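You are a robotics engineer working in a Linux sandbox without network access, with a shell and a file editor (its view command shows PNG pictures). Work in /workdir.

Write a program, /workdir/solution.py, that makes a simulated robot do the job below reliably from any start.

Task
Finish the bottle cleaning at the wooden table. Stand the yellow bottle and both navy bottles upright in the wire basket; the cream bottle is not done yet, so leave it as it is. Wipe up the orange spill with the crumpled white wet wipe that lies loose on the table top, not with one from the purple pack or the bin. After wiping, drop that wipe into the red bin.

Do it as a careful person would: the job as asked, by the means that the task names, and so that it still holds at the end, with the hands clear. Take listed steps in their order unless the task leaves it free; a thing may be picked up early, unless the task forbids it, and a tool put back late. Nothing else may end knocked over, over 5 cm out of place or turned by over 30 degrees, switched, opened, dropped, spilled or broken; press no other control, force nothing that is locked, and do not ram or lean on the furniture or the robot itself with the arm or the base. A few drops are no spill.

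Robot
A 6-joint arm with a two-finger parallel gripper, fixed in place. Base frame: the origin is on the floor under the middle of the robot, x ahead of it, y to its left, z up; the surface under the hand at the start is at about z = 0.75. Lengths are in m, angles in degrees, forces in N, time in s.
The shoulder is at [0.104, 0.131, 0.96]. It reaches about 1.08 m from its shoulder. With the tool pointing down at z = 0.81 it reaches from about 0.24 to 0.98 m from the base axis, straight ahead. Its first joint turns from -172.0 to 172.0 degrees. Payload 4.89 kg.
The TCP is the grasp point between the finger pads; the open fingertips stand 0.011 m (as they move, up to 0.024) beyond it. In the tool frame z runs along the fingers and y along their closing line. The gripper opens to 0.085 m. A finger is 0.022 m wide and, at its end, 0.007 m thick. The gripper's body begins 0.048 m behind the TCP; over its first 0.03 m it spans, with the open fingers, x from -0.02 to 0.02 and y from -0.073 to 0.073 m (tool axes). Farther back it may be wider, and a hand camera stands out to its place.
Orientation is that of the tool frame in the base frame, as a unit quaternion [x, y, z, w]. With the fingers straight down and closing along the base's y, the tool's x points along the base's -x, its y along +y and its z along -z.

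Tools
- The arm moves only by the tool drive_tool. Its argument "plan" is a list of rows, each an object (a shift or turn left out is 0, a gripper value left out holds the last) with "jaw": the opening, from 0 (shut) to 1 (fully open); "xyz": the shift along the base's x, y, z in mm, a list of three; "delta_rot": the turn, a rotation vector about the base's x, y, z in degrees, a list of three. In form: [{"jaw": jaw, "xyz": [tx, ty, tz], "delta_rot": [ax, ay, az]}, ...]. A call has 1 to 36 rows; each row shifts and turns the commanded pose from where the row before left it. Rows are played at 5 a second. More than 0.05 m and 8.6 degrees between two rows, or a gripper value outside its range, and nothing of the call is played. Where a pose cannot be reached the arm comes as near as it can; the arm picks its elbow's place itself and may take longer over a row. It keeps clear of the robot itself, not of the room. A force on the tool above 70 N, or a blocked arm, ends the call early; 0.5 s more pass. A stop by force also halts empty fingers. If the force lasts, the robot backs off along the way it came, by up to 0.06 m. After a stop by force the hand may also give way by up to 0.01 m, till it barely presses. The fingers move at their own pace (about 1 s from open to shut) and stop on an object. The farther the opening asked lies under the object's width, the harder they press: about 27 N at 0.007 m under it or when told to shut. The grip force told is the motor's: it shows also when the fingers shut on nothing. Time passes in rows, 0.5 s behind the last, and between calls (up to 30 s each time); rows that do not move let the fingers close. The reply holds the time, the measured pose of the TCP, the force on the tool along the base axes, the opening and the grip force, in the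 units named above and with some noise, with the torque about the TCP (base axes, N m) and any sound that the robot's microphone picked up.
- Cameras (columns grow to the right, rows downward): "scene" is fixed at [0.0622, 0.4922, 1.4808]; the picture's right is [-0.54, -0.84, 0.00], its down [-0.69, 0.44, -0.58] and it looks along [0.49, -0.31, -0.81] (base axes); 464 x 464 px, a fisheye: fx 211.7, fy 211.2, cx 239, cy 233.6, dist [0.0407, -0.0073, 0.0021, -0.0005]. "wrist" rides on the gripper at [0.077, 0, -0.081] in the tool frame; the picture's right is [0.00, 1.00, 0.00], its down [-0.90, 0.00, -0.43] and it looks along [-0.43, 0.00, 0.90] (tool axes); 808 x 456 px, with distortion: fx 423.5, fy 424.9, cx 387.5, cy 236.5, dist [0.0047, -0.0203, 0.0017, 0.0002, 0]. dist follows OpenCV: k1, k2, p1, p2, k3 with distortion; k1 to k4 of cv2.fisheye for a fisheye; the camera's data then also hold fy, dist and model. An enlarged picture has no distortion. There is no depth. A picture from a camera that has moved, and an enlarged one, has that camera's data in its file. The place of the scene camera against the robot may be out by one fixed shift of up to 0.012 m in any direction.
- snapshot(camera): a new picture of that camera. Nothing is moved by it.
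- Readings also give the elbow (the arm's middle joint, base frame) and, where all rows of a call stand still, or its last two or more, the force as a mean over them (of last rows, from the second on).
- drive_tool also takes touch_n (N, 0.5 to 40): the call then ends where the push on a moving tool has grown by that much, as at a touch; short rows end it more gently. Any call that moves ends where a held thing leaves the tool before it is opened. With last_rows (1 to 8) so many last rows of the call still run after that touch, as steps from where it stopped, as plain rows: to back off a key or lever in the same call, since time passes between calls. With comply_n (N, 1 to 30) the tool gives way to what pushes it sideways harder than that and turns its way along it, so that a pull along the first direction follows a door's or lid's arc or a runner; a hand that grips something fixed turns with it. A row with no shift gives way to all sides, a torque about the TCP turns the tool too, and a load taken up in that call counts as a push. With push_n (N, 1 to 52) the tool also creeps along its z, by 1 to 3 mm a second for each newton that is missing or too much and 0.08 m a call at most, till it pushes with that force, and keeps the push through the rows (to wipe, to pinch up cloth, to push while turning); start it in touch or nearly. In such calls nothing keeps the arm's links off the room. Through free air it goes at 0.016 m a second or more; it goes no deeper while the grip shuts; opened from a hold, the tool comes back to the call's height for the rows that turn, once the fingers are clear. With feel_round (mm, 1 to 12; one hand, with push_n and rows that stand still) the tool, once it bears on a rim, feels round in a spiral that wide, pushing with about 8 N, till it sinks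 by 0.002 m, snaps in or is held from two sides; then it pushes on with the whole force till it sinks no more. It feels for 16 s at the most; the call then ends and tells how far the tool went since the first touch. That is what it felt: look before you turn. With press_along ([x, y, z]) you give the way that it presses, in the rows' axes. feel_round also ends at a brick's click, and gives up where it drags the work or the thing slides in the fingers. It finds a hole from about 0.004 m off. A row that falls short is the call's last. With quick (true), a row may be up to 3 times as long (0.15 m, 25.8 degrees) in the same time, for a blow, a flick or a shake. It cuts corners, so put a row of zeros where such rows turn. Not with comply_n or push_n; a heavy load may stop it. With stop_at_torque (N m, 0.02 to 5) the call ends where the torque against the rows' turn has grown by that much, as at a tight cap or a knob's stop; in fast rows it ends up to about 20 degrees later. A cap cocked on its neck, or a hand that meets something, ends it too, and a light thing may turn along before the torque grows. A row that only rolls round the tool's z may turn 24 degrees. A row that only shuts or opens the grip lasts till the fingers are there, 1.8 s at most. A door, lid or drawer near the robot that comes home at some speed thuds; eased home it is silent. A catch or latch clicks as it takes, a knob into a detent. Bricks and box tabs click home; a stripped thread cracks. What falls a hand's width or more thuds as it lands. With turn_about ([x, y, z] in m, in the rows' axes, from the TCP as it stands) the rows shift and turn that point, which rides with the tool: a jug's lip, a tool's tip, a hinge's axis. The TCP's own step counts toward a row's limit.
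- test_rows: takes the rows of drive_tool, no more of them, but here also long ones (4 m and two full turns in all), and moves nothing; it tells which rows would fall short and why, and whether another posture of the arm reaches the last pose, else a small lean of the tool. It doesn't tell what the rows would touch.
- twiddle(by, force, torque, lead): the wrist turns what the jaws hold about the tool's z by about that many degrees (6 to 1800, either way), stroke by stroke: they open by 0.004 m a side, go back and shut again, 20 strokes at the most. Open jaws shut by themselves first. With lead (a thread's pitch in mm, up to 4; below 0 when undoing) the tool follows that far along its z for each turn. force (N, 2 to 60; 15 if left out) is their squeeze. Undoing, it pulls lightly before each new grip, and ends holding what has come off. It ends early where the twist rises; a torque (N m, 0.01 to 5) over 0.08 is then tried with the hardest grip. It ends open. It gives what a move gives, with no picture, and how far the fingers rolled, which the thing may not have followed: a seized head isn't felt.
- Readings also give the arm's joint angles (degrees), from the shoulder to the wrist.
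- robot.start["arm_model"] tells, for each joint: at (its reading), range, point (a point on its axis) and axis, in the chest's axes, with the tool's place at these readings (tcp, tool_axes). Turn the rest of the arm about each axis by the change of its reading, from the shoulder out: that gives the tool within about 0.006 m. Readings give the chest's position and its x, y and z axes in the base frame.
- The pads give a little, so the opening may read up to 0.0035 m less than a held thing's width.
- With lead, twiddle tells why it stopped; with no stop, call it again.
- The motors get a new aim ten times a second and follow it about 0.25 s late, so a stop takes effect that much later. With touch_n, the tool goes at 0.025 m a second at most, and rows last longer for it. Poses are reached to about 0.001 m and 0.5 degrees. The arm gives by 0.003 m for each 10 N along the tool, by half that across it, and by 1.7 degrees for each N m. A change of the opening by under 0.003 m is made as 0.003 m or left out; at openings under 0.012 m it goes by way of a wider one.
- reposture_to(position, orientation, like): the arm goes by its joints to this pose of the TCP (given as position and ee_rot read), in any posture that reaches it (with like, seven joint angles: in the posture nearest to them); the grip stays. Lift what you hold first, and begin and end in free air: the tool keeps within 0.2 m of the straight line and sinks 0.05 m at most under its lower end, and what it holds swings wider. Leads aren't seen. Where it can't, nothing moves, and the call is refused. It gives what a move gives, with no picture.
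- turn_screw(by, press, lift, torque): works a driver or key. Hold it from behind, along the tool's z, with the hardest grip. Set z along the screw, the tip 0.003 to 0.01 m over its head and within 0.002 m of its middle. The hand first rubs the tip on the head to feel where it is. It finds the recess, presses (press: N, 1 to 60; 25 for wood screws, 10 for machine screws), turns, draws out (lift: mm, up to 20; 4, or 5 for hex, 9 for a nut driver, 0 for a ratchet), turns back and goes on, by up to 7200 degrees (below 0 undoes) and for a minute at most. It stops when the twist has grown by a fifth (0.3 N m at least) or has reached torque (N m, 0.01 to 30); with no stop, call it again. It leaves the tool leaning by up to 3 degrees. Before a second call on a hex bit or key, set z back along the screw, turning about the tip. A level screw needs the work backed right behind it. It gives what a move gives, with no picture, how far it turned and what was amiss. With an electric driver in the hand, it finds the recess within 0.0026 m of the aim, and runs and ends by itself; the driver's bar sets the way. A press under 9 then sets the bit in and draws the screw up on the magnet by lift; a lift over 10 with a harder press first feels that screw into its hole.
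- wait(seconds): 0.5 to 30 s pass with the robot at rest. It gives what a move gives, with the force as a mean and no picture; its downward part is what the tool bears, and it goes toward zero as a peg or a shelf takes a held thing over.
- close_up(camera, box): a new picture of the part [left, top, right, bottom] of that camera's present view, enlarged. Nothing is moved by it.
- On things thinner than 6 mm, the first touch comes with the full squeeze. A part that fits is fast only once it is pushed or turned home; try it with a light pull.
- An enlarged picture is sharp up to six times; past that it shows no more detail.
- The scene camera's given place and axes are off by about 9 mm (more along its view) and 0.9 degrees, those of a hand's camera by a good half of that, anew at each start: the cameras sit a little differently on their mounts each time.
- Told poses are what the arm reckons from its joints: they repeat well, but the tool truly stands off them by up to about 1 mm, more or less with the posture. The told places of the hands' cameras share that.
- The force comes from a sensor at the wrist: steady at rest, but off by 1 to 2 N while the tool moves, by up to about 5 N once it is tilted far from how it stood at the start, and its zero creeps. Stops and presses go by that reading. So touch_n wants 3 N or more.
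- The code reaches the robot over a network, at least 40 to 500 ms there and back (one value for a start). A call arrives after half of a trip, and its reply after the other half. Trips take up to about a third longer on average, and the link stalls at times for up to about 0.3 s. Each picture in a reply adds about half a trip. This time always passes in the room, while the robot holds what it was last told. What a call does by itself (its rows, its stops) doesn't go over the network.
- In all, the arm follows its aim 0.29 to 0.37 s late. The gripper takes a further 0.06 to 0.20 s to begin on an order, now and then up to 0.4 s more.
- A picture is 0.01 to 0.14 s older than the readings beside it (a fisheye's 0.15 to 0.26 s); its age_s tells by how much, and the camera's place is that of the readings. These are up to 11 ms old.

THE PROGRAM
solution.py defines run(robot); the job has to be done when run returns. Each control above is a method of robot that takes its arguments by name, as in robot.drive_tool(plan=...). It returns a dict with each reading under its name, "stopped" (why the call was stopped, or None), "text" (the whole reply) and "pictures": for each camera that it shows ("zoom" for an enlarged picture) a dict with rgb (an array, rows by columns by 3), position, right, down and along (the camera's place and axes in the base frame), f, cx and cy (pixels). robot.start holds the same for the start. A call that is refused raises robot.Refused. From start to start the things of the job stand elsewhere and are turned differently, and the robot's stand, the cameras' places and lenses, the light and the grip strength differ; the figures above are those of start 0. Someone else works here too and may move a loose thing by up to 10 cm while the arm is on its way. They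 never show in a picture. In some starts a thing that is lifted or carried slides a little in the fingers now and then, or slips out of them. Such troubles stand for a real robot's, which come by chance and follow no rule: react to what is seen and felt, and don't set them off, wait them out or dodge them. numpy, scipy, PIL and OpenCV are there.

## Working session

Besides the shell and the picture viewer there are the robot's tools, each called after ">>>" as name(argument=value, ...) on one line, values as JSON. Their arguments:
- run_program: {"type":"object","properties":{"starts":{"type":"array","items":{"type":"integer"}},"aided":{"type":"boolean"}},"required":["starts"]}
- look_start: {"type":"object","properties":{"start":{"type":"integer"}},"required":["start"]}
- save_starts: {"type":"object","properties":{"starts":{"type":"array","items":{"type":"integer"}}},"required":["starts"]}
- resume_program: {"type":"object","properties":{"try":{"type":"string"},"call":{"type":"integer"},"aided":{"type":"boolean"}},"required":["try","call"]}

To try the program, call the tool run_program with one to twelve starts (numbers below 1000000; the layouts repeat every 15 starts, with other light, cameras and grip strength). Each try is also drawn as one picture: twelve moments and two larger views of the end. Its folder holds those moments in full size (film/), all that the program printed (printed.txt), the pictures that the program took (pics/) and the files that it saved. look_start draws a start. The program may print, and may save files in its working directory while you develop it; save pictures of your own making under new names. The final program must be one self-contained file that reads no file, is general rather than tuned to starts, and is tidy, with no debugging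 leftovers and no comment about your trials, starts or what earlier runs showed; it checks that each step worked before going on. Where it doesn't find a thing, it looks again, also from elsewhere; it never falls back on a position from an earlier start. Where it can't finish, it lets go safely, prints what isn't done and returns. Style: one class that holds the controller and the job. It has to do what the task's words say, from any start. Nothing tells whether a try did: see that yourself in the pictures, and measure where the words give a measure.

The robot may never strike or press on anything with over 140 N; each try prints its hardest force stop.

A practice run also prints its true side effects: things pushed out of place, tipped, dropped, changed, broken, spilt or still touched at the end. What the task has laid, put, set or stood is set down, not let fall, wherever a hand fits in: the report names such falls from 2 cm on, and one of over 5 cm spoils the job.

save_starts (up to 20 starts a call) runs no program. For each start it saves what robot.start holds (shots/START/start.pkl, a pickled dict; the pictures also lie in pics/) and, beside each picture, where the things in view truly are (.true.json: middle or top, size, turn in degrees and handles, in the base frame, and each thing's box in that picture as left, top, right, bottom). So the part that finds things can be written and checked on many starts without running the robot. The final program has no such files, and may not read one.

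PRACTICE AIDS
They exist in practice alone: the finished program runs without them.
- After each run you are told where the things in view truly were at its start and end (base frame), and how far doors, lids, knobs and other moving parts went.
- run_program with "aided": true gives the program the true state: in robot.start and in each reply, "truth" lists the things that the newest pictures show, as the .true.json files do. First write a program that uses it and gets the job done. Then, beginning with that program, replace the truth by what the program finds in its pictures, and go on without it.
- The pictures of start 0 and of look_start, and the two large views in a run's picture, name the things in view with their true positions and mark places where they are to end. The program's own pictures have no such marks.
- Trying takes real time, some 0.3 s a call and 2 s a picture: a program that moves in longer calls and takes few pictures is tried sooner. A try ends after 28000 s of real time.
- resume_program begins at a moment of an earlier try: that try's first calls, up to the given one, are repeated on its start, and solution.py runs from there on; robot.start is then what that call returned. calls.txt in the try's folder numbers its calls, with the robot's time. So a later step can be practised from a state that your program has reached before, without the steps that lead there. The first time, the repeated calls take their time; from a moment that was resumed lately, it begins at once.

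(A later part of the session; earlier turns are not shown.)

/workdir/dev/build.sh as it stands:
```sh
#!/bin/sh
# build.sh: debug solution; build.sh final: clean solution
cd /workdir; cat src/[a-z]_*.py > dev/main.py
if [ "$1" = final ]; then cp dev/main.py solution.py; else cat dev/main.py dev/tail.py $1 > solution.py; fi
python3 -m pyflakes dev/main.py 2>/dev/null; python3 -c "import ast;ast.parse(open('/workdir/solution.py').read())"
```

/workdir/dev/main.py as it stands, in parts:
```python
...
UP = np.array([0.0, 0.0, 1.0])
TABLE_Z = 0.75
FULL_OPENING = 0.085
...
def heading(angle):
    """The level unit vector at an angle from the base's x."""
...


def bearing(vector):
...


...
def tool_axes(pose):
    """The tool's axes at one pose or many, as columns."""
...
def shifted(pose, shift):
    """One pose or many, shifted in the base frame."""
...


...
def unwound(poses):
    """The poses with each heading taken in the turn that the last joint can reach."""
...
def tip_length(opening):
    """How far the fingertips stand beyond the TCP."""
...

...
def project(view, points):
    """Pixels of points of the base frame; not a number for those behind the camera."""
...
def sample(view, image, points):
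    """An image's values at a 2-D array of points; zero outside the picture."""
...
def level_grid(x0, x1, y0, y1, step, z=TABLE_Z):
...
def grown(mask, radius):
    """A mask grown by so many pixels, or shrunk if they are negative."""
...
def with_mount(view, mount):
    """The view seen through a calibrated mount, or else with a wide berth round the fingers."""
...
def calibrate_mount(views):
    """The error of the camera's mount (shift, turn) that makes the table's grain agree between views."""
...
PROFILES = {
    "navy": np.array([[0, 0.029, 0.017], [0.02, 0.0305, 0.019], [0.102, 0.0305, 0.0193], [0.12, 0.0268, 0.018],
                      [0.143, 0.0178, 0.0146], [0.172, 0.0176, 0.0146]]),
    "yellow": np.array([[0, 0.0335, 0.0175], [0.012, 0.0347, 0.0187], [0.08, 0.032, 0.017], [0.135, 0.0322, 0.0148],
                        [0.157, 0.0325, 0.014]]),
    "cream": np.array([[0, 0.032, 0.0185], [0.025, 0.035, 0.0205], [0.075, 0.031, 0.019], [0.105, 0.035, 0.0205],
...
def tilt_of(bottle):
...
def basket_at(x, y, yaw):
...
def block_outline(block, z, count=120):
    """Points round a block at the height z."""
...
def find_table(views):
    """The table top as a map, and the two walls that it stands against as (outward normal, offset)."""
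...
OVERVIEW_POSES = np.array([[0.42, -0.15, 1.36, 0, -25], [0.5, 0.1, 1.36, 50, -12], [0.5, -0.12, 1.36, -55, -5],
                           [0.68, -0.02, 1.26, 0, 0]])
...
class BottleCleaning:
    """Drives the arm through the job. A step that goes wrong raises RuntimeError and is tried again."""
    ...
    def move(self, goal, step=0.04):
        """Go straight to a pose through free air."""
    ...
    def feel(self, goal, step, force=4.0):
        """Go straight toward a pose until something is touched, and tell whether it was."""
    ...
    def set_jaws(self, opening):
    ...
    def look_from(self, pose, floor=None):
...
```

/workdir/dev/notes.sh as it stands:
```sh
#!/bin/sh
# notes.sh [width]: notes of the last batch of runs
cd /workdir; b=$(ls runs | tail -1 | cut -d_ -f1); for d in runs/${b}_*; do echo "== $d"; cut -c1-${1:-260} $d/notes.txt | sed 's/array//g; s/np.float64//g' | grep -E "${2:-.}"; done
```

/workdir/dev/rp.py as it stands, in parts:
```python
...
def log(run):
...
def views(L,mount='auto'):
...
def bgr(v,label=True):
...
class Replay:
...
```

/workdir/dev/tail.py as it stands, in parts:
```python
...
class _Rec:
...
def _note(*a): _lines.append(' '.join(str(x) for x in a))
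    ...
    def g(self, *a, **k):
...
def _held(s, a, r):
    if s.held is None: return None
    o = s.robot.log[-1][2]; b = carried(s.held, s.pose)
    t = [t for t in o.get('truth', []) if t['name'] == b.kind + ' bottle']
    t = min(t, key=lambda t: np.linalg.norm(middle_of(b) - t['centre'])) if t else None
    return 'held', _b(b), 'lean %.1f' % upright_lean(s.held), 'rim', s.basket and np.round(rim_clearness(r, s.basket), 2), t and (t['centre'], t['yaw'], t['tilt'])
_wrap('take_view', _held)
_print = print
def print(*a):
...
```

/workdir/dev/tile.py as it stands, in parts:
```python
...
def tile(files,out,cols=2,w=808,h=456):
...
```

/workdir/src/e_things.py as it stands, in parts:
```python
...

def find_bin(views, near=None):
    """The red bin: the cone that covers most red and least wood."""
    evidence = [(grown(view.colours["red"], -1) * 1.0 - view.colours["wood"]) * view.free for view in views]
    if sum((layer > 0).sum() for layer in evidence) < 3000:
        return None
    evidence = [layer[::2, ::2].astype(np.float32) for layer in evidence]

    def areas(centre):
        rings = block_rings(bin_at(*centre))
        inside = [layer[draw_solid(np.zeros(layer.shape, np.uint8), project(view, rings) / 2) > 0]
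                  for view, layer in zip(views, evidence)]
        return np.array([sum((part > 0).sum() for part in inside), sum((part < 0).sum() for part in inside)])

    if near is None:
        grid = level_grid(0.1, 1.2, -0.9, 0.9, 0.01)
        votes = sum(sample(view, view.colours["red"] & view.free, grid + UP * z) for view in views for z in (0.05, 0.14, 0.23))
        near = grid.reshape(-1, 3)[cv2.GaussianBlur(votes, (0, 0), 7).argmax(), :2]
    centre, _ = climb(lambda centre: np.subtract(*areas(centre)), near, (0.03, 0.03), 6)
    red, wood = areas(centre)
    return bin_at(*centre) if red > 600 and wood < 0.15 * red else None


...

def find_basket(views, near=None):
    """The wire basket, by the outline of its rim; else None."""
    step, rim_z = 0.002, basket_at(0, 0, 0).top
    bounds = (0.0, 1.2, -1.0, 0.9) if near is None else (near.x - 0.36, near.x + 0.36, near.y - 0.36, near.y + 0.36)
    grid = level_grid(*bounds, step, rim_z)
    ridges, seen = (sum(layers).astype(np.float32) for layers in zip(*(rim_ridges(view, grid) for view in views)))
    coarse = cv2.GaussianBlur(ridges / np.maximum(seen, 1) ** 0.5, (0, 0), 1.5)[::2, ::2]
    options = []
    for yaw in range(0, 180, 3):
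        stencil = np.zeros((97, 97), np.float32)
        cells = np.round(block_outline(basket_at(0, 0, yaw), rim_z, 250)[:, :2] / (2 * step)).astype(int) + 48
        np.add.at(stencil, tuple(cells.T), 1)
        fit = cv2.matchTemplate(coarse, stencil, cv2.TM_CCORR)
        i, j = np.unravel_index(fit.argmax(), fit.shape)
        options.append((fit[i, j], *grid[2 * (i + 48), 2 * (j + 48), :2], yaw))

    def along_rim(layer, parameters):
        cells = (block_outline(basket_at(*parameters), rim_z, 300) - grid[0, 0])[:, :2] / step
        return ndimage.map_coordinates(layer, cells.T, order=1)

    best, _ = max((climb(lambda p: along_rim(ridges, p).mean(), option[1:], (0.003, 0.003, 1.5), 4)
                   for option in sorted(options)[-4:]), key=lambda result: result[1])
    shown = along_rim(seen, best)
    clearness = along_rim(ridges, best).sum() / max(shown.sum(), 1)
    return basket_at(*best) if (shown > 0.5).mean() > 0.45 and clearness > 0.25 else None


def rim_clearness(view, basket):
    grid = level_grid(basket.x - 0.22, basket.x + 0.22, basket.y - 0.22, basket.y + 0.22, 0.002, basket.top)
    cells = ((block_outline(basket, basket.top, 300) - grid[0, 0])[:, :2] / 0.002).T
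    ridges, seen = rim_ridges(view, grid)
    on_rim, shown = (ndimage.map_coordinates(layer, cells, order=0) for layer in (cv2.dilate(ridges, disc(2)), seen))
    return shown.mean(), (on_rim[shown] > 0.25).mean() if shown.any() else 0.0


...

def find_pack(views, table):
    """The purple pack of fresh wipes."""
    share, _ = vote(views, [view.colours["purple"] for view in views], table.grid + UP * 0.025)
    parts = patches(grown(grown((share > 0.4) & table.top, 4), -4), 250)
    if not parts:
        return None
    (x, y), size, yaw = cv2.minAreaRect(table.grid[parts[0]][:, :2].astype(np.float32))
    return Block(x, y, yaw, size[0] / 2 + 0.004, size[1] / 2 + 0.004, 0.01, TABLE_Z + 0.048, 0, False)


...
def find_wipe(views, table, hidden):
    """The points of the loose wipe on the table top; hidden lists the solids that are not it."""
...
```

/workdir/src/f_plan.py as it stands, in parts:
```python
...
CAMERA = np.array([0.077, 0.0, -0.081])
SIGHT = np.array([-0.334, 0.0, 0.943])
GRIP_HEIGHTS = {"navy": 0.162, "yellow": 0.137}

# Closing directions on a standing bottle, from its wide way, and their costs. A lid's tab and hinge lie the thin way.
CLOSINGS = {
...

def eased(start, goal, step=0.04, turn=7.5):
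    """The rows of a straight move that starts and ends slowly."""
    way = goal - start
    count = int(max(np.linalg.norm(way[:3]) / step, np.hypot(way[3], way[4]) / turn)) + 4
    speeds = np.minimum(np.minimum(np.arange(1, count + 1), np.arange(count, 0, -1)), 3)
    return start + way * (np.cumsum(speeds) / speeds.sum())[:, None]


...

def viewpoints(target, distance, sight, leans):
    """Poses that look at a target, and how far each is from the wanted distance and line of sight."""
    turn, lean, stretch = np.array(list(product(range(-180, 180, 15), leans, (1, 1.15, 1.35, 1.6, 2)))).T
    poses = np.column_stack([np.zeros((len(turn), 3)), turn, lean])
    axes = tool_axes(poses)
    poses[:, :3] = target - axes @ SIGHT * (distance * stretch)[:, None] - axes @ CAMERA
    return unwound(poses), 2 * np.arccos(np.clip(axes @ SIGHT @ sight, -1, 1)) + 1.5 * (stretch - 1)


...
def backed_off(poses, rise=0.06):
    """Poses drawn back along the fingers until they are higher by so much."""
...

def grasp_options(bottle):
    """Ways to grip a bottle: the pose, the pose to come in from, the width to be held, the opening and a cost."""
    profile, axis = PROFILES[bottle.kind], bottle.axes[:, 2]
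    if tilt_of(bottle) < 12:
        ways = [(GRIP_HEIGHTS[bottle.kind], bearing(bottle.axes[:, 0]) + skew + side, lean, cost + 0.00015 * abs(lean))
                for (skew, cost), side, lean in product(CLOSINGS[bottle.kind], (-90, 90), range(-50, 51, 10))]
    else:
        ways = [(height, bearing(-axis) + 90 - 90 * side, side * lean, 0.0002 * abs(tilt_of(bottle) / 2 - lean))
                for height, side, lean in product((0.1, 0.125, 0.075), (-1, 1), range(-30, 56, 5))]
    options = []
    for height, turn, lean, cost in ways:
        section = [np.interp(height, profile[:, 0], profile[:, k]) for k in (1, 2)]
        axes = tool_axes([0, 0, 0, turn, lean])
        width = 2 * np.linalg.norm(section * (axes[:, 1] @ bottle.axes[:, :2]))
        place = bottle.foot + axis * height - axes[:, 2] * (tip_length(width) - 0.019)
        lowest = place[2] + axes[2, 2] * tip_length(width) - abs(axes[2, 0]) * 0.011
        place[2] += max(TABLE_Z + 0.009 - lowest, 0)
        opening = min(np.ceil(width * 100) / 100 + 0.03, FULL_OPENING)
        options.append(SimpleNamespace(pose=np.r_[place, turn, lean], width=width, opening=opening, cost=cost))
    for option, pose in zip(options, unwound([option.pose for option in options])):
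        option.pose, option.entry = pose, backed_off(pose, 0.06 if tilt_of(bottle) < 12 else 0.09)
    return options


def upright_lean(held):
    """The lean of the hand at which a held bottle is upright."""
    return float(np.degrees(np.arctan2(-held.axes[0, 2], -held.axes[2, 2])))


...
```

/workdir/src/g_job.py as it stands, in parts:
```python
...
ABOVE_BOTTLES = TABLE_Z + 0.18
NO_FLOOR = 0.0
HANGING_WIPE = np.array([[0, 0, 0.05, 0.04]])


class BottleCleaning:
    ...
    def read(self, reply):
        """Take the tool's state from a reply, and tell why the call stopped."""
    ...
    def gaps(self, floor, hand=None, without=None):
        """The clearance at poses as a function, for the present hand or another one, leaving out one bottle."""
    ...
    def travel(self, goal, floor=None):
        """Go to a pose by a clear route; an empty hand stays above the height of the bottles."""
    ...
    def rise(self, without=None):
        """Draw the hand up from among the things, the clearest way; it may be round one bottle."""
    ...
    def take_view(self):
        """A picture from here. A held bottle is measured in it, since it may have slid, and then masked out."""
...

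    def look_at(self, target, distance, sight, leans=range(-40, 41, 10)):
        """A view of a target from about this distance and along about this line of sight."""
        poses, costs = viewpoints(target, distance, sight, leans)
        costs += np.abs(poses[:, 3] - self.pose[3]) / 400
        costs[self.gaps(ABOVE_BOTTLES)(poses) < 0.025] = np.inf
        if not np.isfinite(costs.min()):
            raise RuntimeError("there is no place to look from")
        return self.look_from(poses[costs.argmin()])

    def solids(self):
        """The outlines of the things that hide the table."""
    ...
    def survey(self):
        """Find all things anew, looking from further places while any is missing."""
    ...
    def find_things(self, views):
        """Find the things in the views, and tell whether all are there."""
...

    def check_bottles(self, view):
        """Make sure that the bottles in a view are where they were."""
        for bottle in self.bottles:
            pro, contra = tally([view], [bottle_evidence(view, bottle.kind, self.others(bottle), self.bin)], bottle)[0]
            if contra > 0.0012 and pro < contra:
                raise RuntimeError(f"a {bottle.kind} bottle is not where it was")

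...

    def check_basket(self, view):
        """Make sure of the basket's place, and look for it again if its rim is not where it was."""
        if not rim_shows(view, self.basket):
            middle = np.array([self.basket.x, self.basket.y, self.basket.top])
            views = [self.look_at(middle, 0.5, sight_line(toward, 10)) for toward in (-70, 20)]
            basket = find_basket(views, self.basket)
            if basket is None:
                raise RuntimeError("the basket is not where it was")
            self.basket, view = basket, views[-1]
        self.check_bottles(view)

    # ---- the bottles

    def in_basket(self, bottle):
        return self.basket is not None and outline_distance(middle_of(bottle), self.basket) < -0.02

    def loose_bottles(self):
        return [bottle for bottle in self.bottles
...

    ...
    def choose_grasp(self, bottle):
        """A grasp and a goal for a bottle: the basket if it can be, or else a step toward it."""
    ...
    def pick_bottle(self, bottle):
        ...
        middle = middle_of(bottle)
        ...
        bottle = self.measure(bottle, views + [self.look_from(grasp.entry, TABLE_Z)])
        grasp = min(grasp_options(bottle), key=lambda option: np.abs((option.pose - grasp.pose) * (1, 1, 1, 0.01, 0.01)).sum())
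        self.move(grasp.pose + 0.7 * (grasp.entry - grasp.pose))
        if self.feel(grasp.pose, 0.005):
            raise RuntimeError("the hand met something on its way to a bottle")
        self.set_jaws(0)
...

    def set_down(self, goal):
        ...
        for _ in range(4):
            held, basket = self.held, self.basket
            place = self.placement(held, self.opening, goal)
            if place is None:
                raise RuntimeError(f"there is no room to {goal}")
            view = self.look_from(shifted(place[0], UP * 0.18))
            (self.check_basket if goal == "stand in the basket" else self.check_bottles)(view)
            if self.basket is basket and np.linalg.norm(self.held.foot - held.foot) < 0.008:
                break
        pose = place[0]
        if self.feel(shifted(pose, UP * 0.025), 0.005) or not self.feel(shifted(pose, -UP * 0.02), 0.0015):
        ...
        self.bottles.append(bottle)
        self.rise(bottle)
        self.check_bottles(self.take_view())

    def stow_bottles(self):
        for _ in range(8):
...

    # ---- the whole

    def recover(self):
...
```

```bash
cd /workdir; dev/notes.sh 330
```

```text
== runs/009_start30
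[13 20s] find_things (True, 6, ['navy [ 0.926 -0.003  0.836] yaw43 tilt0', 'navy [ 0.994 -0.191  0.836] yaw-55 tilt0', 'yellow [1.014 0.231 0.829] yaw50 tilt0', 'cream [0.84  0.149 0.817] yaw-100 tilt0'], ([ 0.386, -0.102, 85.125]), ([0.399, 0.306]), ([ 0.674, -0.04 ,  0.762]), ([0.601, 0.109, 0.75 ]))
[17 30s] measure navy [ 0.924 -0.003  0.836] yaw42 tilt0
[17 30s] choose_grasp (([  0.924,  -0.003,   0.916, -48.333,   0.   ]), 0.035, -0.025, 'stand in the basket')
[20 35s] measure navy [ 0.924 -0.003  0.836] yaw42 tilt0
[24 43s] pick_bottle (([  0.923,  -0.002,   0.946, -48.007,   0.14 ]), 0.0368)
[27 50s] take_view ('held', 'navy [ 0.4   -0.185  1.021] yaw-0 tilt0', 'lean -0.0', 'rim', ([0.35, 0.78]), ([0.4, -0.185, 1.019], 179.0, 0))
call 29 t 61.4 row 20: the force on the tool changed b None [0.4, -0.1834, 0.9207] [0.1, -1.1, 0.3]
[32 65s] set_down ('stand in the basket', ([  0.4  ,  -0.183,   0.981, -90.   ,  -0.162]), 'navy [ 0.4   -0.185  0.836] yaw-0 tilt0')
[36 73s] measure navy [ 0.992 -0.189  0.836] yaw-57 tilt0
[36 73s] choose_grasp (([ 0.991, -0.189,  0.915, 13.333, 20.   ]), 0.035, -0.0207, 'stand in the basket')
[39 77s] measure navy [ 0.992 -0.189  0.836] yaw-58 tilt0
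[43 85s] pick_bottle (([ 0.99 , -0.189,  0.946, 12.34 , 20.258]), 0.0368)
[46 92s] take_view ('held', 'navy [ 0.374 -0.02   1.021] yaw-6 tilt0', 'lean 20.3', 'rim', ([0.25, 1.  ]), ([0.372, -0.021, 1.019], -13.0, 0))
call 48 t 104.2 row 20: the force on the tool changed b None [0.3718, -0.0225, 0.9212] [-0.8, -1.3, 3.6]
[51 108s] set_down ('stand in the basket', ([ 0.372, -0.023,  0.981, 59.877, 20.292]), 'navy [ 0.374 -0.02   0.836] yaw-6 tilt0')
[56 118s] measure yellow [1.016 0.231 0.829] yaw50 tilt0
PRINT Trouble: the hand has no room at a yellow bottle.
[69 141s] find_things (True, 6, ['navy [ 0.372 -0.021  0.836] yaw-13 tilt0', 'navy [ 0.4   -0.185  0.836] yaw-2 tilt0', 'yellow [1.015 0.231 0.829] yaw50 tilt0', 'cream [0.839 0.148 0.817] yaw-97 tilt0'], ([ 0.387, -0.102, 85.125]), ([0.4  , 0.305]), ([ 0.674, -0.04 ,  0.762]), ([0.601, 0.109, 0.75 ]))
[73 150s] measure yellow [1.015 0.231 0.829] yaw50 tilt0
PRINT Trouble: the hand has no room at a yellow bottle.
[86 172s] find_things (True, 6, ['navy [ 0.372 -0.02   0.836] yaw-18 tilt0', 'navy [ 0.4   -0.186  0.836] yaw-3 tilt0', 'yellow [1.014 0.231 0.829] yaw50 tilt0', 'cream [0.84  0.148 0.817] yaw-96 tilt0'], ([ 0.387, -0.102, 85.125]), ([0.399, 0.306]), ([ 0.674, -0.04 ,  0.762]), ([0.601, 0.109, 0.75 ]))
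[90 182s] measure yellow [1.016 0.231 0.829] yaw49 tilt0
PRINT Trouble: the hand has no room at a yellow bottle.
[103 204s] find_things (True, 6, ['navy [ 0.372 -0.021  0.836] yaw-10 tilt0', 'navy [ 0.401 -0.186  0.836] yaw-3 tilt0', 'yellow [1.014 0.231 0.829] yaw50 tilt0', 'cream [0.84  0.149 0.817] yaw-99 tilt0'], ([ 0.387, -0.102, 85.125]), ([0.399, 0.306]), ([ 0.674, -0.04 ,  0.762]), ([0.601, 0.109, 0.75 ]))
[107 213s] measure yellow [1.016 0.231 0.829] yaw48 tilt0
PRINT Trouble: the hand has no room at a yellow bottle.
[120 236s] find_things (True, 6, ['navy [ 0.372 -0.021  0.836] yaw-13 tilt0', 'navy [ 0.4   -0.186  0.836] yaw-2 tilt0', 'yellow [1.013 0.231 0.829] yaw50 tilt0', 'cream [0.841 0.149 0.817] yaw82 tilt0'], ([ 0.387, -0.102, 85.125]), ([0.401, 0.304]), ([ 0.674, -0.04 ,  0.762]), ([0.601, 0.109, 0.75 ]))
[124 245s] measure yellow [1.015 0.231 0.829] yaw48 tilt0
PRINT Trouble: the hand has no room at a yellow bottle.
== runs/009_start32
[13 22s] find_things (True, 6, ['navy [1.042 0.029 0.836] yaw121 tilt0', 'navy [ 0.969 -0.148  0.836] yaw-53 tilt0', 'yellow [1.052 0.252 0.829] yaw-95 tilt0', 'cream [0.867 0.167 0.817] yaw-97 tilt0'], ([ 0.397,  0.004, 94.125]), ([0.387, 0.411]), ([0.727, 0.012, 0.762]), ([0.653, 0.163, 0.75 ]))
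[17 34s] measure navy [ 0.968 -0.147  0.836] yaw-43 tilt0
[17 34s] choose_grasp (([   0.967,   -0.147,    0.915, -143.333,  -20.   ]), 0.035, -0.0219, 'stand in the basket')
[21 43s] measure navy [ 0.968 -0.148  0.836] yaw-53 tilt0
[25 51s] pick_bottle (([   0.967,   -0.148,    0.945, -142.326,  -20.068]), 0.0367)
[28 58s] take_view ('held', 'navy [0.371 0.082 1.02 ] yaw-0 tilt1', 'lean -19.1', 'rim', ([0.45, 0.99]), ([0.37, 0.084, 1.013], 175.0, 1))
call 30 t 69.6 row 16: the force on the tool changed b None [0.3711, 0.081, 0.9267] [-0.4, 0.0, 1.0]
[33 74s] set_down ('stand in the basket', ([  0.37 ,   0.081,   0.982, -90.   , -20.044]), 'navy [0.372 0.081 0.836] yaw-0 tilt0')
[37 82s] measure navy [1.039 0.03  0.836] yaw-63 tilt0
[37 82s] choose_grasp (([ 1.038,  0.029,  0.915, 27.5  , 30.   ]), 0.035, -0.0205, 'stand in the basket')
[40 86s] measure navy [1.039 0.03  0.836] yaw-60 tilt0
[44 95s] pick_bottle (([ 1.038,  0.029,  0.945, 29.878, 30.222]), 0.0372)
[47 102s] take_view ('held', 'navy [ 0.384 -0.075  1.019] yaw-19 tilt1', 'lean 29.2', 'rim', ([0.46, 0.53]), ([0.385, -0.077, 1.018], 176.0, 1))
[49 106s] take_view ('held', 'navy [0.383 0.055 1.239] yaw1 tilt59', 'lean 29.2', 'rim', ([0.24, 1.  ]), ([0.386, 0.049, 1.238], -167.0, 60))
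[51 110s] take_view ('held', 'navy [ 0.338 -0.03   1.232] yaw-89 tilt32', 'lean 22.2', 'rim', ([0.54, 0.99]), ([0.335, -0.033, 1.23], 116.0, 37))
[53 113s] take_view ('held', 'navy [ 0.439 -0.048  1.021] yaw-78 tilt0', 'lean 22.2', 'rim', ([0.35, 0.83]), ([0.44, -0.048, 1.018], 115.0, 4))
call 55 t 123.9 row 16: the force on the tool changed b None [0.4462, -0.0447, 0.924] [0.4, -0.4, 1.4]
[58 128s] set_down ('stand in the basket', ([ 0.446, -0.045,  0.982, 29.626, 22.173]), 'navy [ 0.44  -0.048  0.836] yaw-79 tilt0')
[62 135s] measure yellow [1.051 0.251 0.829] yaw90 tilt0
[62 135s] choose_grasp (([ 1.052,  0.251,  0.886, -0.   , 40.   ]), 0.064, -0.0037, 'stand in the basket')
[65 140s] measure yellow [1.051 0.251 0.829] yaw88 tilt0
[69 148s] pick_bottle (([ 1.052,  0.251,  0.916, -1.665, 39.514]), 0.0649)
[73 158s] take_view ('held', 'yellow [ 0.386 -0.075  1.013] yaw150 tilt0', 'lean 39.5', 'rim', ([0.36, 0.57]), ([0.384, -0.079, 1.013], -32.0, 0))
[75 162s] take_view ('held', 'yellow [0.382 0.065 1.257] yaw-168 tilt67', 'lean 37.5', 'rim', ([0., 0.]), ([0.382, 0.064, 1.261], 14.0, 67))
[77 166s] take_view ('held', 'yellow [ 0.341 -0.028  1.257] yaw125 tilt45', 'lean 34.5', 'rim', ([0.28, 0.99]), ([0.339, -0.029, 1.26], -63.0, 48))
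PRINT Trouble: the basket is not where it was.
[79 170s] take_view ('held', 'yellow [0.618 0.318 0.992] yaw131 tilt0', 'lean 34.5', 'rim', ([0., 0.]), ([0.617, 0.317, 1.01], -49.0, 4))
[81 172s] take_view ('held', 'yellow [0.62  0.32  1.009] yaw131 tilt0', 'lean 34.5', 'rim', ([0., 0.]), ([0.62, 0.319, 1.026], -49.0, 4))
call 83 t 186.2 row 31: the force on the tool changed b None [0.6245, 0.3239, 0.8865] [0.4, -0.1, 1.2]
[86 190s] set_down ('stand on the table', ([ 0.624,  0.324,  0.975, 44.969, 34.642]), 'yellow [0.621 0.32  0.829] yaw131 tilt0')
[99 213s] find_things (True, 6, ['navy [ 0.437 -0.049  0.836] yaw-63 tilt0', 'navy [0.373 0.091 0.836] yaw-5 tilt0', 'yellow [0.619 0.314 0.829] yaw-48 tilt0', 'cream [0.867 0.168 0.817] yaw83 tilt0'], ([ 0.398,  0.004, 94.125]), ([0.387, 0.412]), ([0.726, 0.012, 0.762]), ([0.653, 0.163, 0.75 ]))
[103 221s] measure yellow [0.617 0.316 0.829] yaw-53 tilt0
[103 221s] choose_grasp (([  0.617,   0.316,   0.891, -53.333,   0.   ]), 0.029, -0.025, 'stand in the basket')
[107 230s] measure yellow [0.617 0.316 0.829] yaw-53 tilt0
[111 239s] pick_bottle (([  0.617,   0.316,   0.921, -52.976,  -0.205]), 0.0304)
[114 244s] take_view ('held', 'yellow [0.437 0.03  1.013] yaw-60 tilt1', 'lean -1.2', 'rim', ([0.49, 0.74]), ([0.436, 0.031, 1.012], -58.0, 0))
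[116 247s] take_view ('held', 'yellow [0.381 0.031 1.236] yaw-61 tilt9', 'lean -1.2', 'rim', ([0.73, 0.97]), ([0.381, 0.031, 1.235], -58.0, 10))
[118 251s] take_view ('held', 'yellow [ 0.368 -0.005  1.236] yaw15 tilt9', 'lean -1.2', 'rim', ([0.78, 1.  ]), ([0.367, -0.005, 1.235], 17.0, 10))
[120 254s] take_view ('held', 'yellow [ 0.368 -0.078  1.014] yaw52 tilt3', 'lean -4.2', 'rim', ([0.64, 0.97]), ([0.366, -0.082, 1.008], 46.0, 2))
call 122 t 265.8 row 18: the force on the tool changed b None [0.3661, -0.0806, 0.9015] [0.2, -0.3, 1.0]
[125 270s] set_down ('stand in the basket', ([ 0.366, -0.08 ,  0.983, 45.03 , -1.172]), 'yellow [ 0.368 -0.079  0.829] yaw52 tilt0')
```

```bash
cd /workdir; python3 - <<'E'
import sys; sys.path.insert(0,'/workdir/dev')
from rp import *
L=log(32);V=views(L);ims=[]
bk=basket_at(.397,.004,94.125)
for i in (28,47,49,51,73,75,77,114,120):
    v=V[i];a=bgr(v)
    for p in project(v,block_outline(bk,bk.top)):
        if np.isfinite(p).all(): cv2.circle(a,tuple(int(x) for x in p),1,(0,255,0),-1)
    ims.append(a)
tile(ims,'/workdir/dev/a.png',3,600,338)
E
```

```text
(no output)
```

View /workdir/dev/a.png

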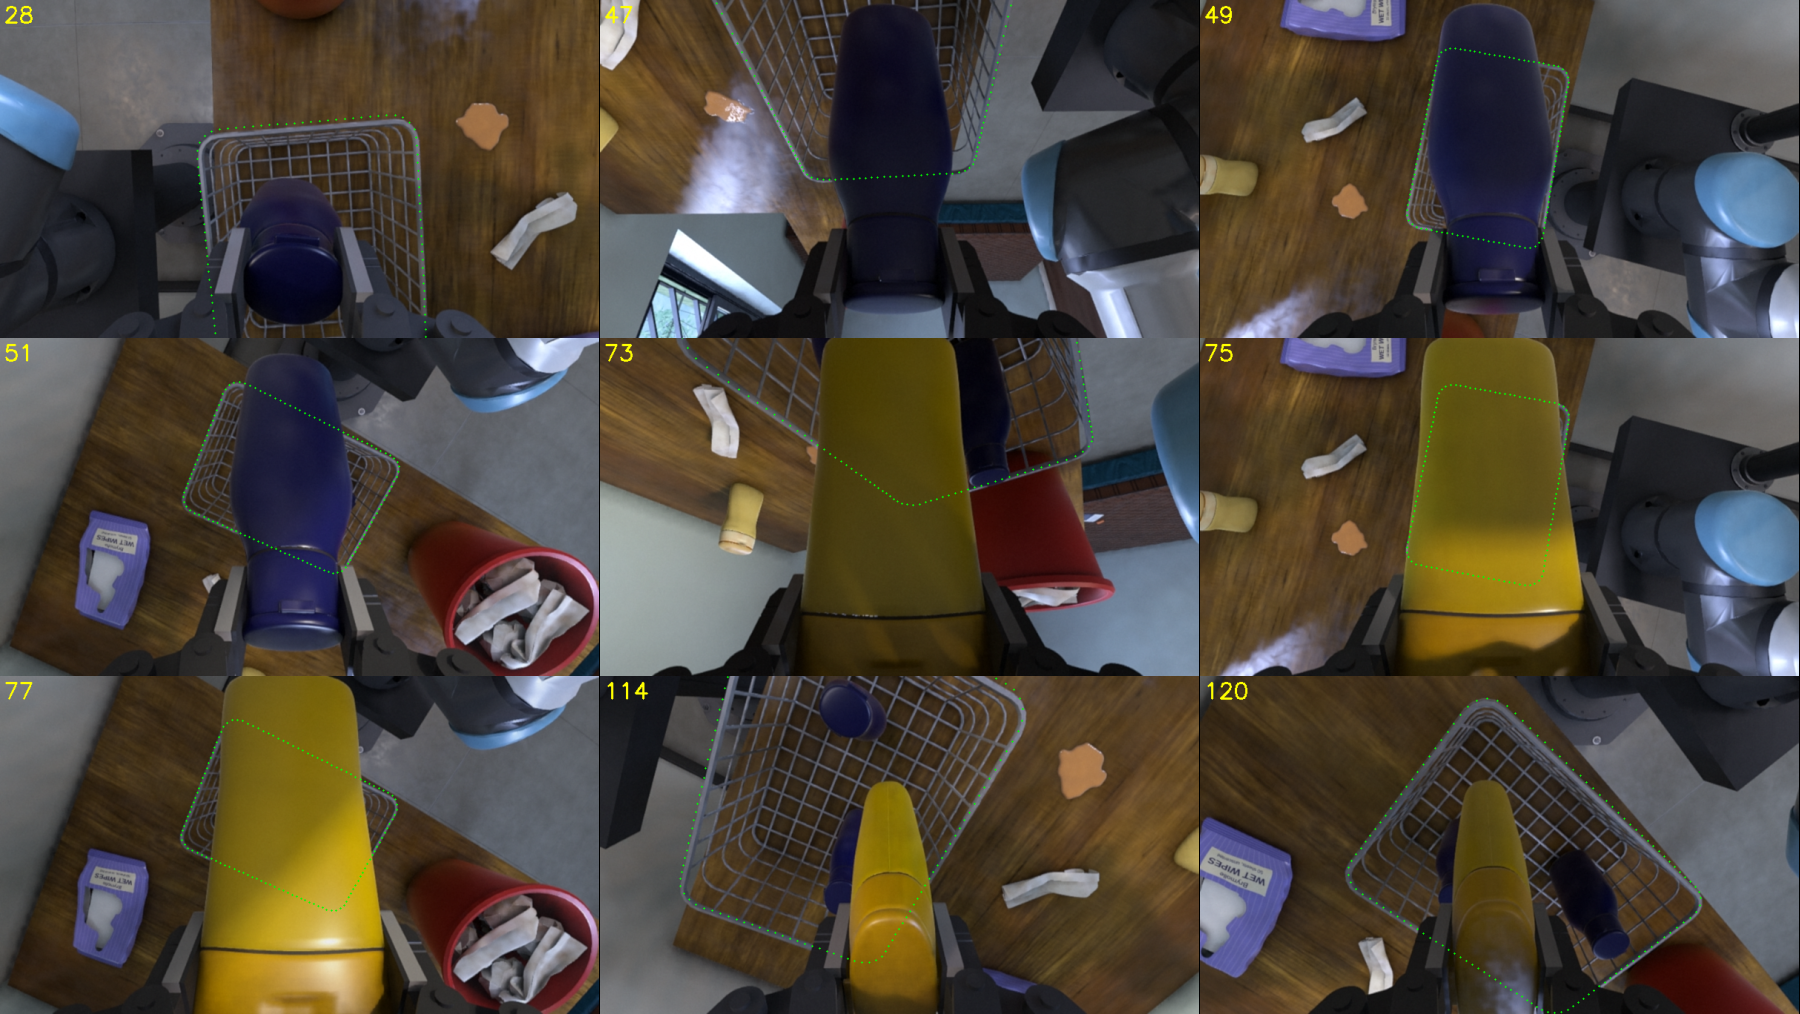

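```bash
cd /workdir; cat > /tmp/exp.py <<'E'
def _plain_run(robot):
    j = BottleCleaning(robot)
    views = [j.look_from(p) for p in OVERVIEW_POSES]
    m = calibrate_mount(views); views = [with_mount(v, m) for v in views]; t = find_table(views)
    j.set_jaws(0)
    for (n, o), side in zip(t.walls, (np.array([0, -.1, 0]), np.array([.7, 0, 0]))):
        p = np.r_[side + n * (o - side @ n - .07) + UP * 1.08, bearing(n), 70]
        j.move(np.r_[.65, -.1, 1.15, bearing(n), 70]); j.move(p)
        j.feel(shifted(p, n * .03), .004, 3) or j.feel(shifted(p, n * .08), .0015, 3) or j.feel(shifted(p, n * .13), .0015, 3)
        tip = j.pose[:3] + j.axes[:, 2] * .024
        _print('edge', round(bearing(n), 1), round(o, 4), 'touch', round(tip @ n + .011 * abs(j.axes[:, 0] @ n), 4))
        j.move(p)
E
sh dev/build.sh /tmp/exp.py
```

```text
(no output)
```

>>> run_program(starts=[30], aided=true)

```text
start 30: the program ran to its end; ended at 46 s after 19 calls; force stops 0; side effects: none; picture: runs/010_start30/film.png
truly, at the start (base frame, m): yellow bottle middle [1.016, 0.233, 0.827], turned 52.0 degrees; basket top [0.388, -0.102, 0.755], turned -95.0 degrees; navy bottle middle [0.925, -0.002, 0.834], turned -139.0 degrees; navy bottle middle [0.992, -0.188, 0.834], turned -61.0 degrees; wet wipe middle [0.679, -0.036, 0.759], its own corners [[0.69, -0.017, 0.756], [0.725, 0.005, 0.753], [0.63, -0.083, 0.772], [0.638, -0.095, 0.75]], 27% lying open; red bin middle [0.399, 0.3, 0.871], turned 169.0 degrees
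truly, at the end (base frame, m): yellow bottle middle [1.016, 0.233, 0.827], turned 52.0 degrees; basket top [0.388, -0.102, 0.755], turned -95.0 degrees; navy bottle middle [0.925, -0.002, 0.834], turned -139.0 degrees; navy bottle middle [0.992, -0.188, 0.834], turned -61.0 degrees; wet wipe middle [0.679, -0.036, 0.759], its own corners [[0.69, -0.017, 0.756], [0.725, 0.005, 0.753], [0.63, -0.083, 0.772], [0.638, -0.095, 0.75]], 27% lying open; red bin middle [0.399, 0.3, 0.871], turned 169.0 degrees; fresh wet wipe middle [0.732, -0.283, 0.775], its own corners [[0.662, -0.333, 0.766], [0.662, -0.333, 0.767], [0.817, -0.301, 0.776], [0.817, -0.301, 0.776]], 54% lying open; wet wipes pack middle [0.726, -0.279, 0.768]
truly, parts that move: navy bottle lid turns from 0 (shut) to 150 (open) degrees: -0 at the start, -0 to -0 on the way, -0 at the end; cream bottle lid turns from 0 (shut) to 150 (open) degrees: -0 at the start, -0 to -0 on the way, -0 at the end; navy bottle lid turns from 0 (shut) to 150 (open) degrees: -0 at the start, -0 to -0 on the way, -0 at the end; navy bottle lid turns from 0 (shut) to 150 (open) degrees: -0 at the start, -0 to -0 on the way, -0 at the end
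edge 0.0 1.048 touch 1.0502
edge -90.0 0.44 touch 0.4505
```

```bash
cd /workdir; python3 - <<'E'
p='/workdir/src/f_plan.py';s=open(p).read()
i=s.index("# Closing directions");j=s.index("def eased")
s=s[:i]+'''# Grips on a standing bottle: the closing direction from its wide way, how far off its middle, and a cost.
# The tab and hinge of a lid lie the thin way, which matters on the small navy lids.
CLOSINGS = {
    "navy": [(skew, 0.0, 0.014 * (abs(skew) / 60) ** 3) for skew in range(-90, 90, 10)],
    "yellow": [(90 + skew, off, 0.0004 * abs(skew) + 0.3 * off) for skew in range(-24, 25, 8) for off in (0, 0.01, 0.018)] +
              [(0, 0.0, 0.016)],
}


'''+s[j:]
i=s.index("def grasp_options");j=s.index("def upright_lean")
s=s[:i]+'''def grasp_options(bottle):
    """Ways to grip a bottle: the pose, the pose to come in from, the width to be held, the opening and a cost."""
    profile, axis = PROFILES[bottle.kind], bottle.axes[:, 2]
    if tilt_of(bottle) < 12:
        ways = [(GRIP_HEIGHTS[bottle.kind], off * np.sign(lean), bearing(bottle.axes[:, 0]) + skew + side, lean,
                 cost + 0.00015 * abs(lean) + 0.00005 * lean)
                for (skew, off, cost), side, lean in product(CLOSINGS[bottle.kind], (-90, 90), range(-50, 51, 10))]
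    else:
        ways = [(height, 0, bearing(-axis) + 90 - 90 * side, side * lean,
                 0.0002 * abs(tilt_of(bottle) / 2 - lean) + 0.15 * abs(height - 0.1))
                for height, side, lean in product((0.05, 0.075, 0.1, 0.125), (-1, 1), range(-45, 56, 5))]
    height, off, turn, lean, cost = np.array(ways).T
    poses = np.column_stack([np.zeros((len(ways), 3)), turn, lean])
    axes = tool_axes(poses)
    sections = np.column_stack([np.interp(height, profile[:, 0], profile[:, k]) for k in (1, 2)])
    width = 2 * np.linalg.norm(sections * (axes[..., 1] @ bottle.axes[:, :2]), axis=1)
    pad = tip_length(width)[:, None] - 0.019
    poses[:, :3] = bottle.foot + axis * height[:, None] - heading(turn) * off[:, None] - axes[..., 2] * pad
    fingertip = poses[:, 2] + axes[:, 2, 2] * tip_length(width) - np.abs(axes[:, 2, 0]) * 0.011
    poses[:, 2] += np.maximum(TABLE_Z + 0.009 - fingertip, 0)
    poses = unwound(poses)
    entries = backed_off(poses, 0.06 if tilt_of(bottle) < 12 else 0.09)
    return [SimpleNamespace(pose=poses[k], entry=entries[k], width=width[k], cost=cost[k] + 0.4 * (0.03 - spare),
                            opening=min(np.ceil((width[k] + spare) / 0.004) * 0.004, FULL_OPENING))
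            for k in range(len(ways)) for spare in (0.03, 0.013)]


'''+s[j:]
open(p,'w').write(s)

p='/workdir/src/e_things.py';s=open(p).read()
i=s.index("def rim_clearness");j=s.index("def find_pack")
s=s[:i]+'''def missing_rim(view, basket):
    """The share of the basket's rim where the view shows bare wood instead."""
    middle_line = block_outline(basket._replace(half_x=basket.half_x - 0.002, half_y=basket.half_y - 0.002), basket.top, 300)
    wood = grown(view.colours["wood"] & view.free, -2)
    return (sample(view, wood, middle_line[None]) > 0.5).mean()


'''+s[j:]
s=s.replace("def find_basket(views, near=None):","def find_basket(views):")
s=s.replace('''    bounds = (0.0, 1.2, -1.0, 0.9) if near is None else (near.x - 0.36, near.x + 0.36, near.y - 0.36, near.y + 0.36)
    grid = level_grid(*bounds, step, rim_z)
''','''    grid = level_grid(0.0, 1.2, -1.0, 0.9, step, rim_z)
''')
s=s.replace("def find_bin(views, near=None):","def find_bin(views):")
s=s.replace('''    if near is None:
        grid = level_grid(0.1, 1.2, -0.9, 0.9, 0.01)
        votes = sum(sample(view, view.colours["red"] & view.free, grid + UP * z) for view in views for z in (0.05, 0.14, 0.23))
        near = grid.reshape(-1, 3)[cv2.GaussianBlur(votes, (0, 0), 7).argmax(), :2]
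''','''    grid = level_grid(0.1, 1.2, -0.9, 0.9, 0.01)
    votes = sum(sample(view, view.colours["red"] & view.free, grid + UP * z) for view in views for z in (0.05, 0.14, 0.23))
    near = grid.reshape(-1, 3)[cv2.GaussianBlur(votes, (0, 0), 7).argmax(), :2]
''')
open(p,'w').write(s)

p='/workdir/src/g_job.py';s=open(p).read()
i=s.index("    def check_basket");j=s.index("    # ---- the bottles")
s=s[:i]+s[j:]
s=s.replace('''    def check_bottles(self, view):
        """Make sure that the bottles in a view are where they were."""
''','''    def check_scene(self, view):
        """Make sure that the basket and the bottles in a view are where they were."""
        if self.basket is not None and missing_rim(view, self.basket) > 0.1:
            raise RuntimeError("the basket is not where it was")
''')
s=s.replace("check_bottles","check_scene")
s=s.replace('''            held, basket = self.held, self.basket
''','''            held = self.held
''')
s=s.replace('''            view = self.look_from(shifted(place[0], UP * 0.18))
            (self.check_basket if goal == "stand in the basket" else self.check_scene)(view)
            if self.basket is basket and np.linalg.norm(self.held.foot - held.foot) < 0.008:
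''','''            view = self.look_from(shifted(place[0], UP * 0.18))
            if self.surveyed:
                self.check_scene(view)
            if np.linalg.norm(self.held.foot - held.foot) < 0.008:
''')
s=s.replace('''        self.rise(bottle)
        self.check_scene(self.take_view())
''','''        self.rise(bottle)
        if self.surveyed:
            self.check_scene(self.take_view())
''')
s=s.replace('''        grasp = min(grasp_options(bottle), key=lambda option: np.abs((option.pose - grasp.pose) * (1, 1, 1, 0.01, 0.01)).sum())
''','''        grasp = min(grasp_options(bottle),
                    key=lambda option: np.abs((option.pose - grasp.pose) * (1, 1, 1, 0.004, 0.01)).sum())
''')
open(p,'w').write(s)
p='/workdir/dev/tail.py';s=open(p).read()
s=s.replace("np.round(rim_clearness(r, s.basket), 2)","np.round(missing_rim(r, s.basket), 2)")
open(p,'w').write(s)
E
sh dev/build.sh; cat > dev/t_plan.py <<'E'
from rp import *
def job(run):
    L=log(run);V=list(views(L).values())[:6]
    j=BottleCleaning(Replay(L));j.table=find_table(V[:4]);j.find_things(V);return j,L
if __name__=='__main__':
  for run in ('009_start30','009_start32'):
    j,L=job(run)
    print('rim',[round(missing_rim(v,j.basket),2) for v in views(L).values()])
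    for d in ((.015,0),(0,.03),(.05,.05)): print('moved',d,[round(float(missing_rim(v,j.basket._replace(x=j.basket.x+d[0],y=j.basket.y+d[1]))),2) for i,v in views(L).items() if i in (27,28,46,47,73,114,120)])
    for b in j.loose_bottles():
        t=time.time();g,goal=j.choose_grasp(b);print(b.kind,g.pose,round(g.opening,3),round(g.cost,4),goal,round(time.time()-t,1))
E
python3 dev/t_plan.py | sed 's/np.float64//g; s/[()]//g'
```

```text
rim [0.0, 0.0, 0.0, 0.0, 0.0, 0.0, 0.0, 0.0, 0.0, 0.0, 0.0, 0.0, 0.0, 0.0, 0.0, 0.0, 0.0, 0.0, 0.0, 0.0, 0.0, 0.0, 0.0, 0.0, 0.0, 0.0, 0.0, 0.0, 0.0, 0.0, 0.0, 0.0, 0.0, 0.0, 0.0, 0.0, 0.0, 0.0, 0.0, 0.0, 0.0, 0.0, 0.0, 0.0, 0.0, 0.0, 0.0, 0.0, 0.0, 0.0, 0.0]
moved 0.015, 0 [0.2, 0.21, 0.0, 0.32, 0.0]
moved 0, 0.03 [0.05, 0.16, 0.0, 0.12, 0.0]
moved 0.05, 0.05 [0.21, 0.32, 0.0, 0.4, 0.0]
navy [  0.926  -0.003   0.916 -46.667   0.   ] 0.068 -0.0248 stand in the basket 0.4
navy [   0.992   -0.192    0.915 -165.     -40.   ] 0.068 -0.0205 stand in the basket 0.4
yellow [   0.996    0.222    0.89  -154.     -40.   ] 0.068 0.0045 stand in the basket 0.4
rim [0.0, 0.0, 0.0, 0.0, 0.0, 0.0, 0.0, 0.0, 0.0, 0.0, 0.07, 0.0, 0.0, 0.0, 0.0, 0.0, 0.0, 0.0, 0.0, 0.0, 0.0, 0.0, 0.0, 0.0, 0.0, 0.0, 0.0, 0.0, 0.0, 0.0, 0.0, 0.0, 0.0, 0.0, 0.0, 0.0, 0.0, 0.0, 0.0, 0.0, 0.01, 0.0, 0.0]
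moved 0.015, 0 [0.19, 0.06, 0.23, 0.22, 0.17]
moved 0, 0.03 [0.21, 0.02, 0.03, 0.05, 0.07]
moved 0.05, 0.05 [0.48, 0.16, 0.14, 0.36, 0.17]
navy [   1.039    0.029    0.915 -159.167  -40.   ] 0.068 -0.0209 stand in the basket 0.3
navy [   0.968   -0.149    0.915 -143.333  -20.   ] 0.068 -0.023 stand in the basket 0.3
yellow [ 1.053  0.252  0.886 -5.    40.   ] 0.085 0.0011 stand in the basket 0.3
```

```bash
cd /workdir; python3 - <<'E'
p='/workdir/src/e_things.py';s=open(p).read()
s=s.replace('''    middle_line = block_outline(basket._replace(half_x=basket.half_x - 0.002, half_y=basket.half_y - 0.002), basket.top, 300)
    wood = grown(view.colours["wood"] & view.free, -2)
    return (sample(view, wood, middle_line[None]) > 0.5).mean()
''','''    lines = [block_outline(basket._replace(half_x=basket.half_x - inset, half_y=basket.half_y - inset), basket.top, 300)
             for inset in (-0.001, 0.002, 0.005)]
    return (sample(view, grown(view.colours["wood"] & view.free, -1), np.array(lines)) > 0.5).all(0).mean()
''')
open(p,'w').write(s)

p='/workdir/src/f_plan.py';s=open(p).read()
s=s.replace('''def viewpoints(target, distance, sight, leans):
    """Poses that look at a target, and how far each is from the wanted distance and line of sight."""
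    turn, lean, stretch = np.array(list(product(range(-180, 180, 15), leans, (1, 1.15, 1.35, 1.6, 2)))).T
    poses = np.column_stack([np.zeros((len(turn), 3)), turn, lean])
    axes = tool_axes(poses)
    poses[:, :3] = target - axes @ SIGHT * (distance * stretch)[:, None] - axes @ CAMERA
    return unwound(poses), 2 * np.arccos(np.clip(axes @ SIGHT @ sight, -1, 1)) + 1.5 * (stretch - 1)
''','''def viewpoints(target, distance, sight, aside):
    """Poses that show a target so far aside in the picture, and how far each is from the wanted distance and sight."""
    turn, lean, stretch = np.array(list(product(range(-180, 180, 15), range(-40, 41, 10), (1, 1.15, 1.35, 1.6, 2)))).T
    poses = np.column_stack([np.zeros((len(turn), 3)), turn, lean])
    axes = tool_axes(poses)
    rays = axes @ (SIGHT + (0, aside, 0)) / np.hypot(1, aside)
    poses[:, :3] = target - rays * (distance * stretch)[:, None] - axes @ CAMERA
    return unwound(poses), 2 * np.arccos(np.clip(rays @ sight, -1, 1)) + 1.5 * (stretch - 1)
''')
s+='''
def pinch_place(wipe):
    """Where to pinch the wipe with these points, and the heading of its length there."""
    def near(centre, radius):
        return wipe[np.linalg.norm(wipe - centre, axis=1) < radius]

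    middle = near(wipe[np.linalg.norm(wipe - wipe.mean(0), axis=1).argmin()], 0.03).mean(0)
    return middle, bearing(np.linalg.eigh(np.cov(near(middle, 0.055)[:, :2].T))[1][:, 1])


def raster(spill, toward, margin, spacing):
    """The corners of to-and-fro strokes along a heading that cover a spill's points with a margin."""
    along, across = spill @ heading(toward), spill @ heading(toward + 90)
    low, high = across.min() - margin, across.max() + margin
    corners = []
    for count, lane in enumerate(np.linspace(low, high, int((high - low) / spacing) + 2)):
        part = along[np.abs(across - lane) < margin + spacing]
        ends = (part.min() - margin, part.max() + margin) if len(part) else ()
        corners += [end * heading(toward) + lane * heading(toward + 90) for end in ends[::1 if count % 2 else -1]]
    return np.array(corners)

'''
open(p,'w').write(s)

p='/workdir/src/g_job.py';s=open(p).read()
s=s.replace("missing_rim(view, self.basket) > 0.1","missing_rim(view, self.basket) > 0.06")
s=s.replace("def look_at(self, target, distance, sight, leans=range(-40, 41, 10)):","def look_at(self, target, distance, sight, aside=0.0):")
s=s.replace("viewpoints(target, distance, sight, leans)","viewpoints(target, distance, sight, aside)")
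s=s.replace('''    # ---- the whole
''','''    # ---- the wipe

    def clearest(self, poses, costs, gaps, what):
        """Of several lists of poses, the one with most room at least cost."""
        room = np.array([gaps(option).min() for option in poses])
        if room.max() < 0.004:
            raise RuntimeError(f"the hand has no room at {what}")
        return poses[np.where(room < 0.004, np.inf, costs - np.minimum(room, 0.04)).argmin()]

    def take_wipe(self):
        """Pinch the wipe across its middle and lift it."""
        if self.wipe is None:
            raise RuntimeError("the wipe is not to be seen")
        self.set_jaws(PINCH_OPENING)
        view = self.look_at(self.wipe.mean(0), 0.35, -UP)
        for _ in range(4):
            self.check_scene(view)
            self.wipe = find_wipe([view], self.table, self.solids())
            if self.wipe is None:
                raise RuntimeError("the wipe is not where it was")
            middle, length = pinch_place(self.wipe)
            if np.linalg.norm((self.pose[:3] - middle)[:2]) < 0.012 and self.pose[2] < middle[2] + 0.12:
                break
            ways = np.array(list(product((0, 180), (0, -15, 15, -30, 30, 90), (0, -10, 10))))
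            poses = unwound([np.r_[middle[:2], TABLE_Z + 0.016, length + side + skew, lean] for side, skew, lean in ways])
            costs = 0.0003 * np.abs(ways[:, 1]) + 0.001 * np.abs(ways[:, 2]) + 0.00002 * np.abs(poses[:, 3] - self.pose[3])
            descents = np.linspace(poses, shifted(poses, UP * 0.2), 8, axis=1)
            pose = self.clearest(descents, costs, self.gaps(NO_FLOOR), "the wipe")[0]
            self.travel(shifted(pose, UP * 0.2))
            self.move(shifted(pose, UP * 0.1))
            view = self.take_view()
        pose[:2] = middle[:2]
        if self.feel(shifted(pose, UP * 0.03), 0.005) or not self.feel(shifted(pose, -UP * 0.01), 0.0015):
            raise RuntimeError("the fingers did not come down on the table")
        self.move(shifted(self.pose, UP * 0.012))
        self.set_jaws(0)
        self.has_wipe = True
        self.rise()

    # ---- the whole
''')
s=s.replace("NO_FLOOR = 0.0\n","NO_FLOOR = 0.0\nPINCH_OPENING = 0.068\n")
open(p,'w').write(s)
E
cat > /tmp/exp.py <<'E'
def _plain_run(robot):
    j = BottleCleaning(robot)
    j.survey()
    c = j.spill.mean(0)
    j.look_at(c, .3, -UP); look = j.pose
    j.take_wipe(); _note('opening', j.opening, j.pose, len(robot.log))
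    j.take_view()
    j.look_at(c, .3, -UP, .45)
    _pickle.dump(vars(j).copy() | {'robot': None}, open('/workdir/dev/state.pkl', 'wb'))
E
sh dev/build.sh /tmp/exp.py
```

```text
(no output)
```

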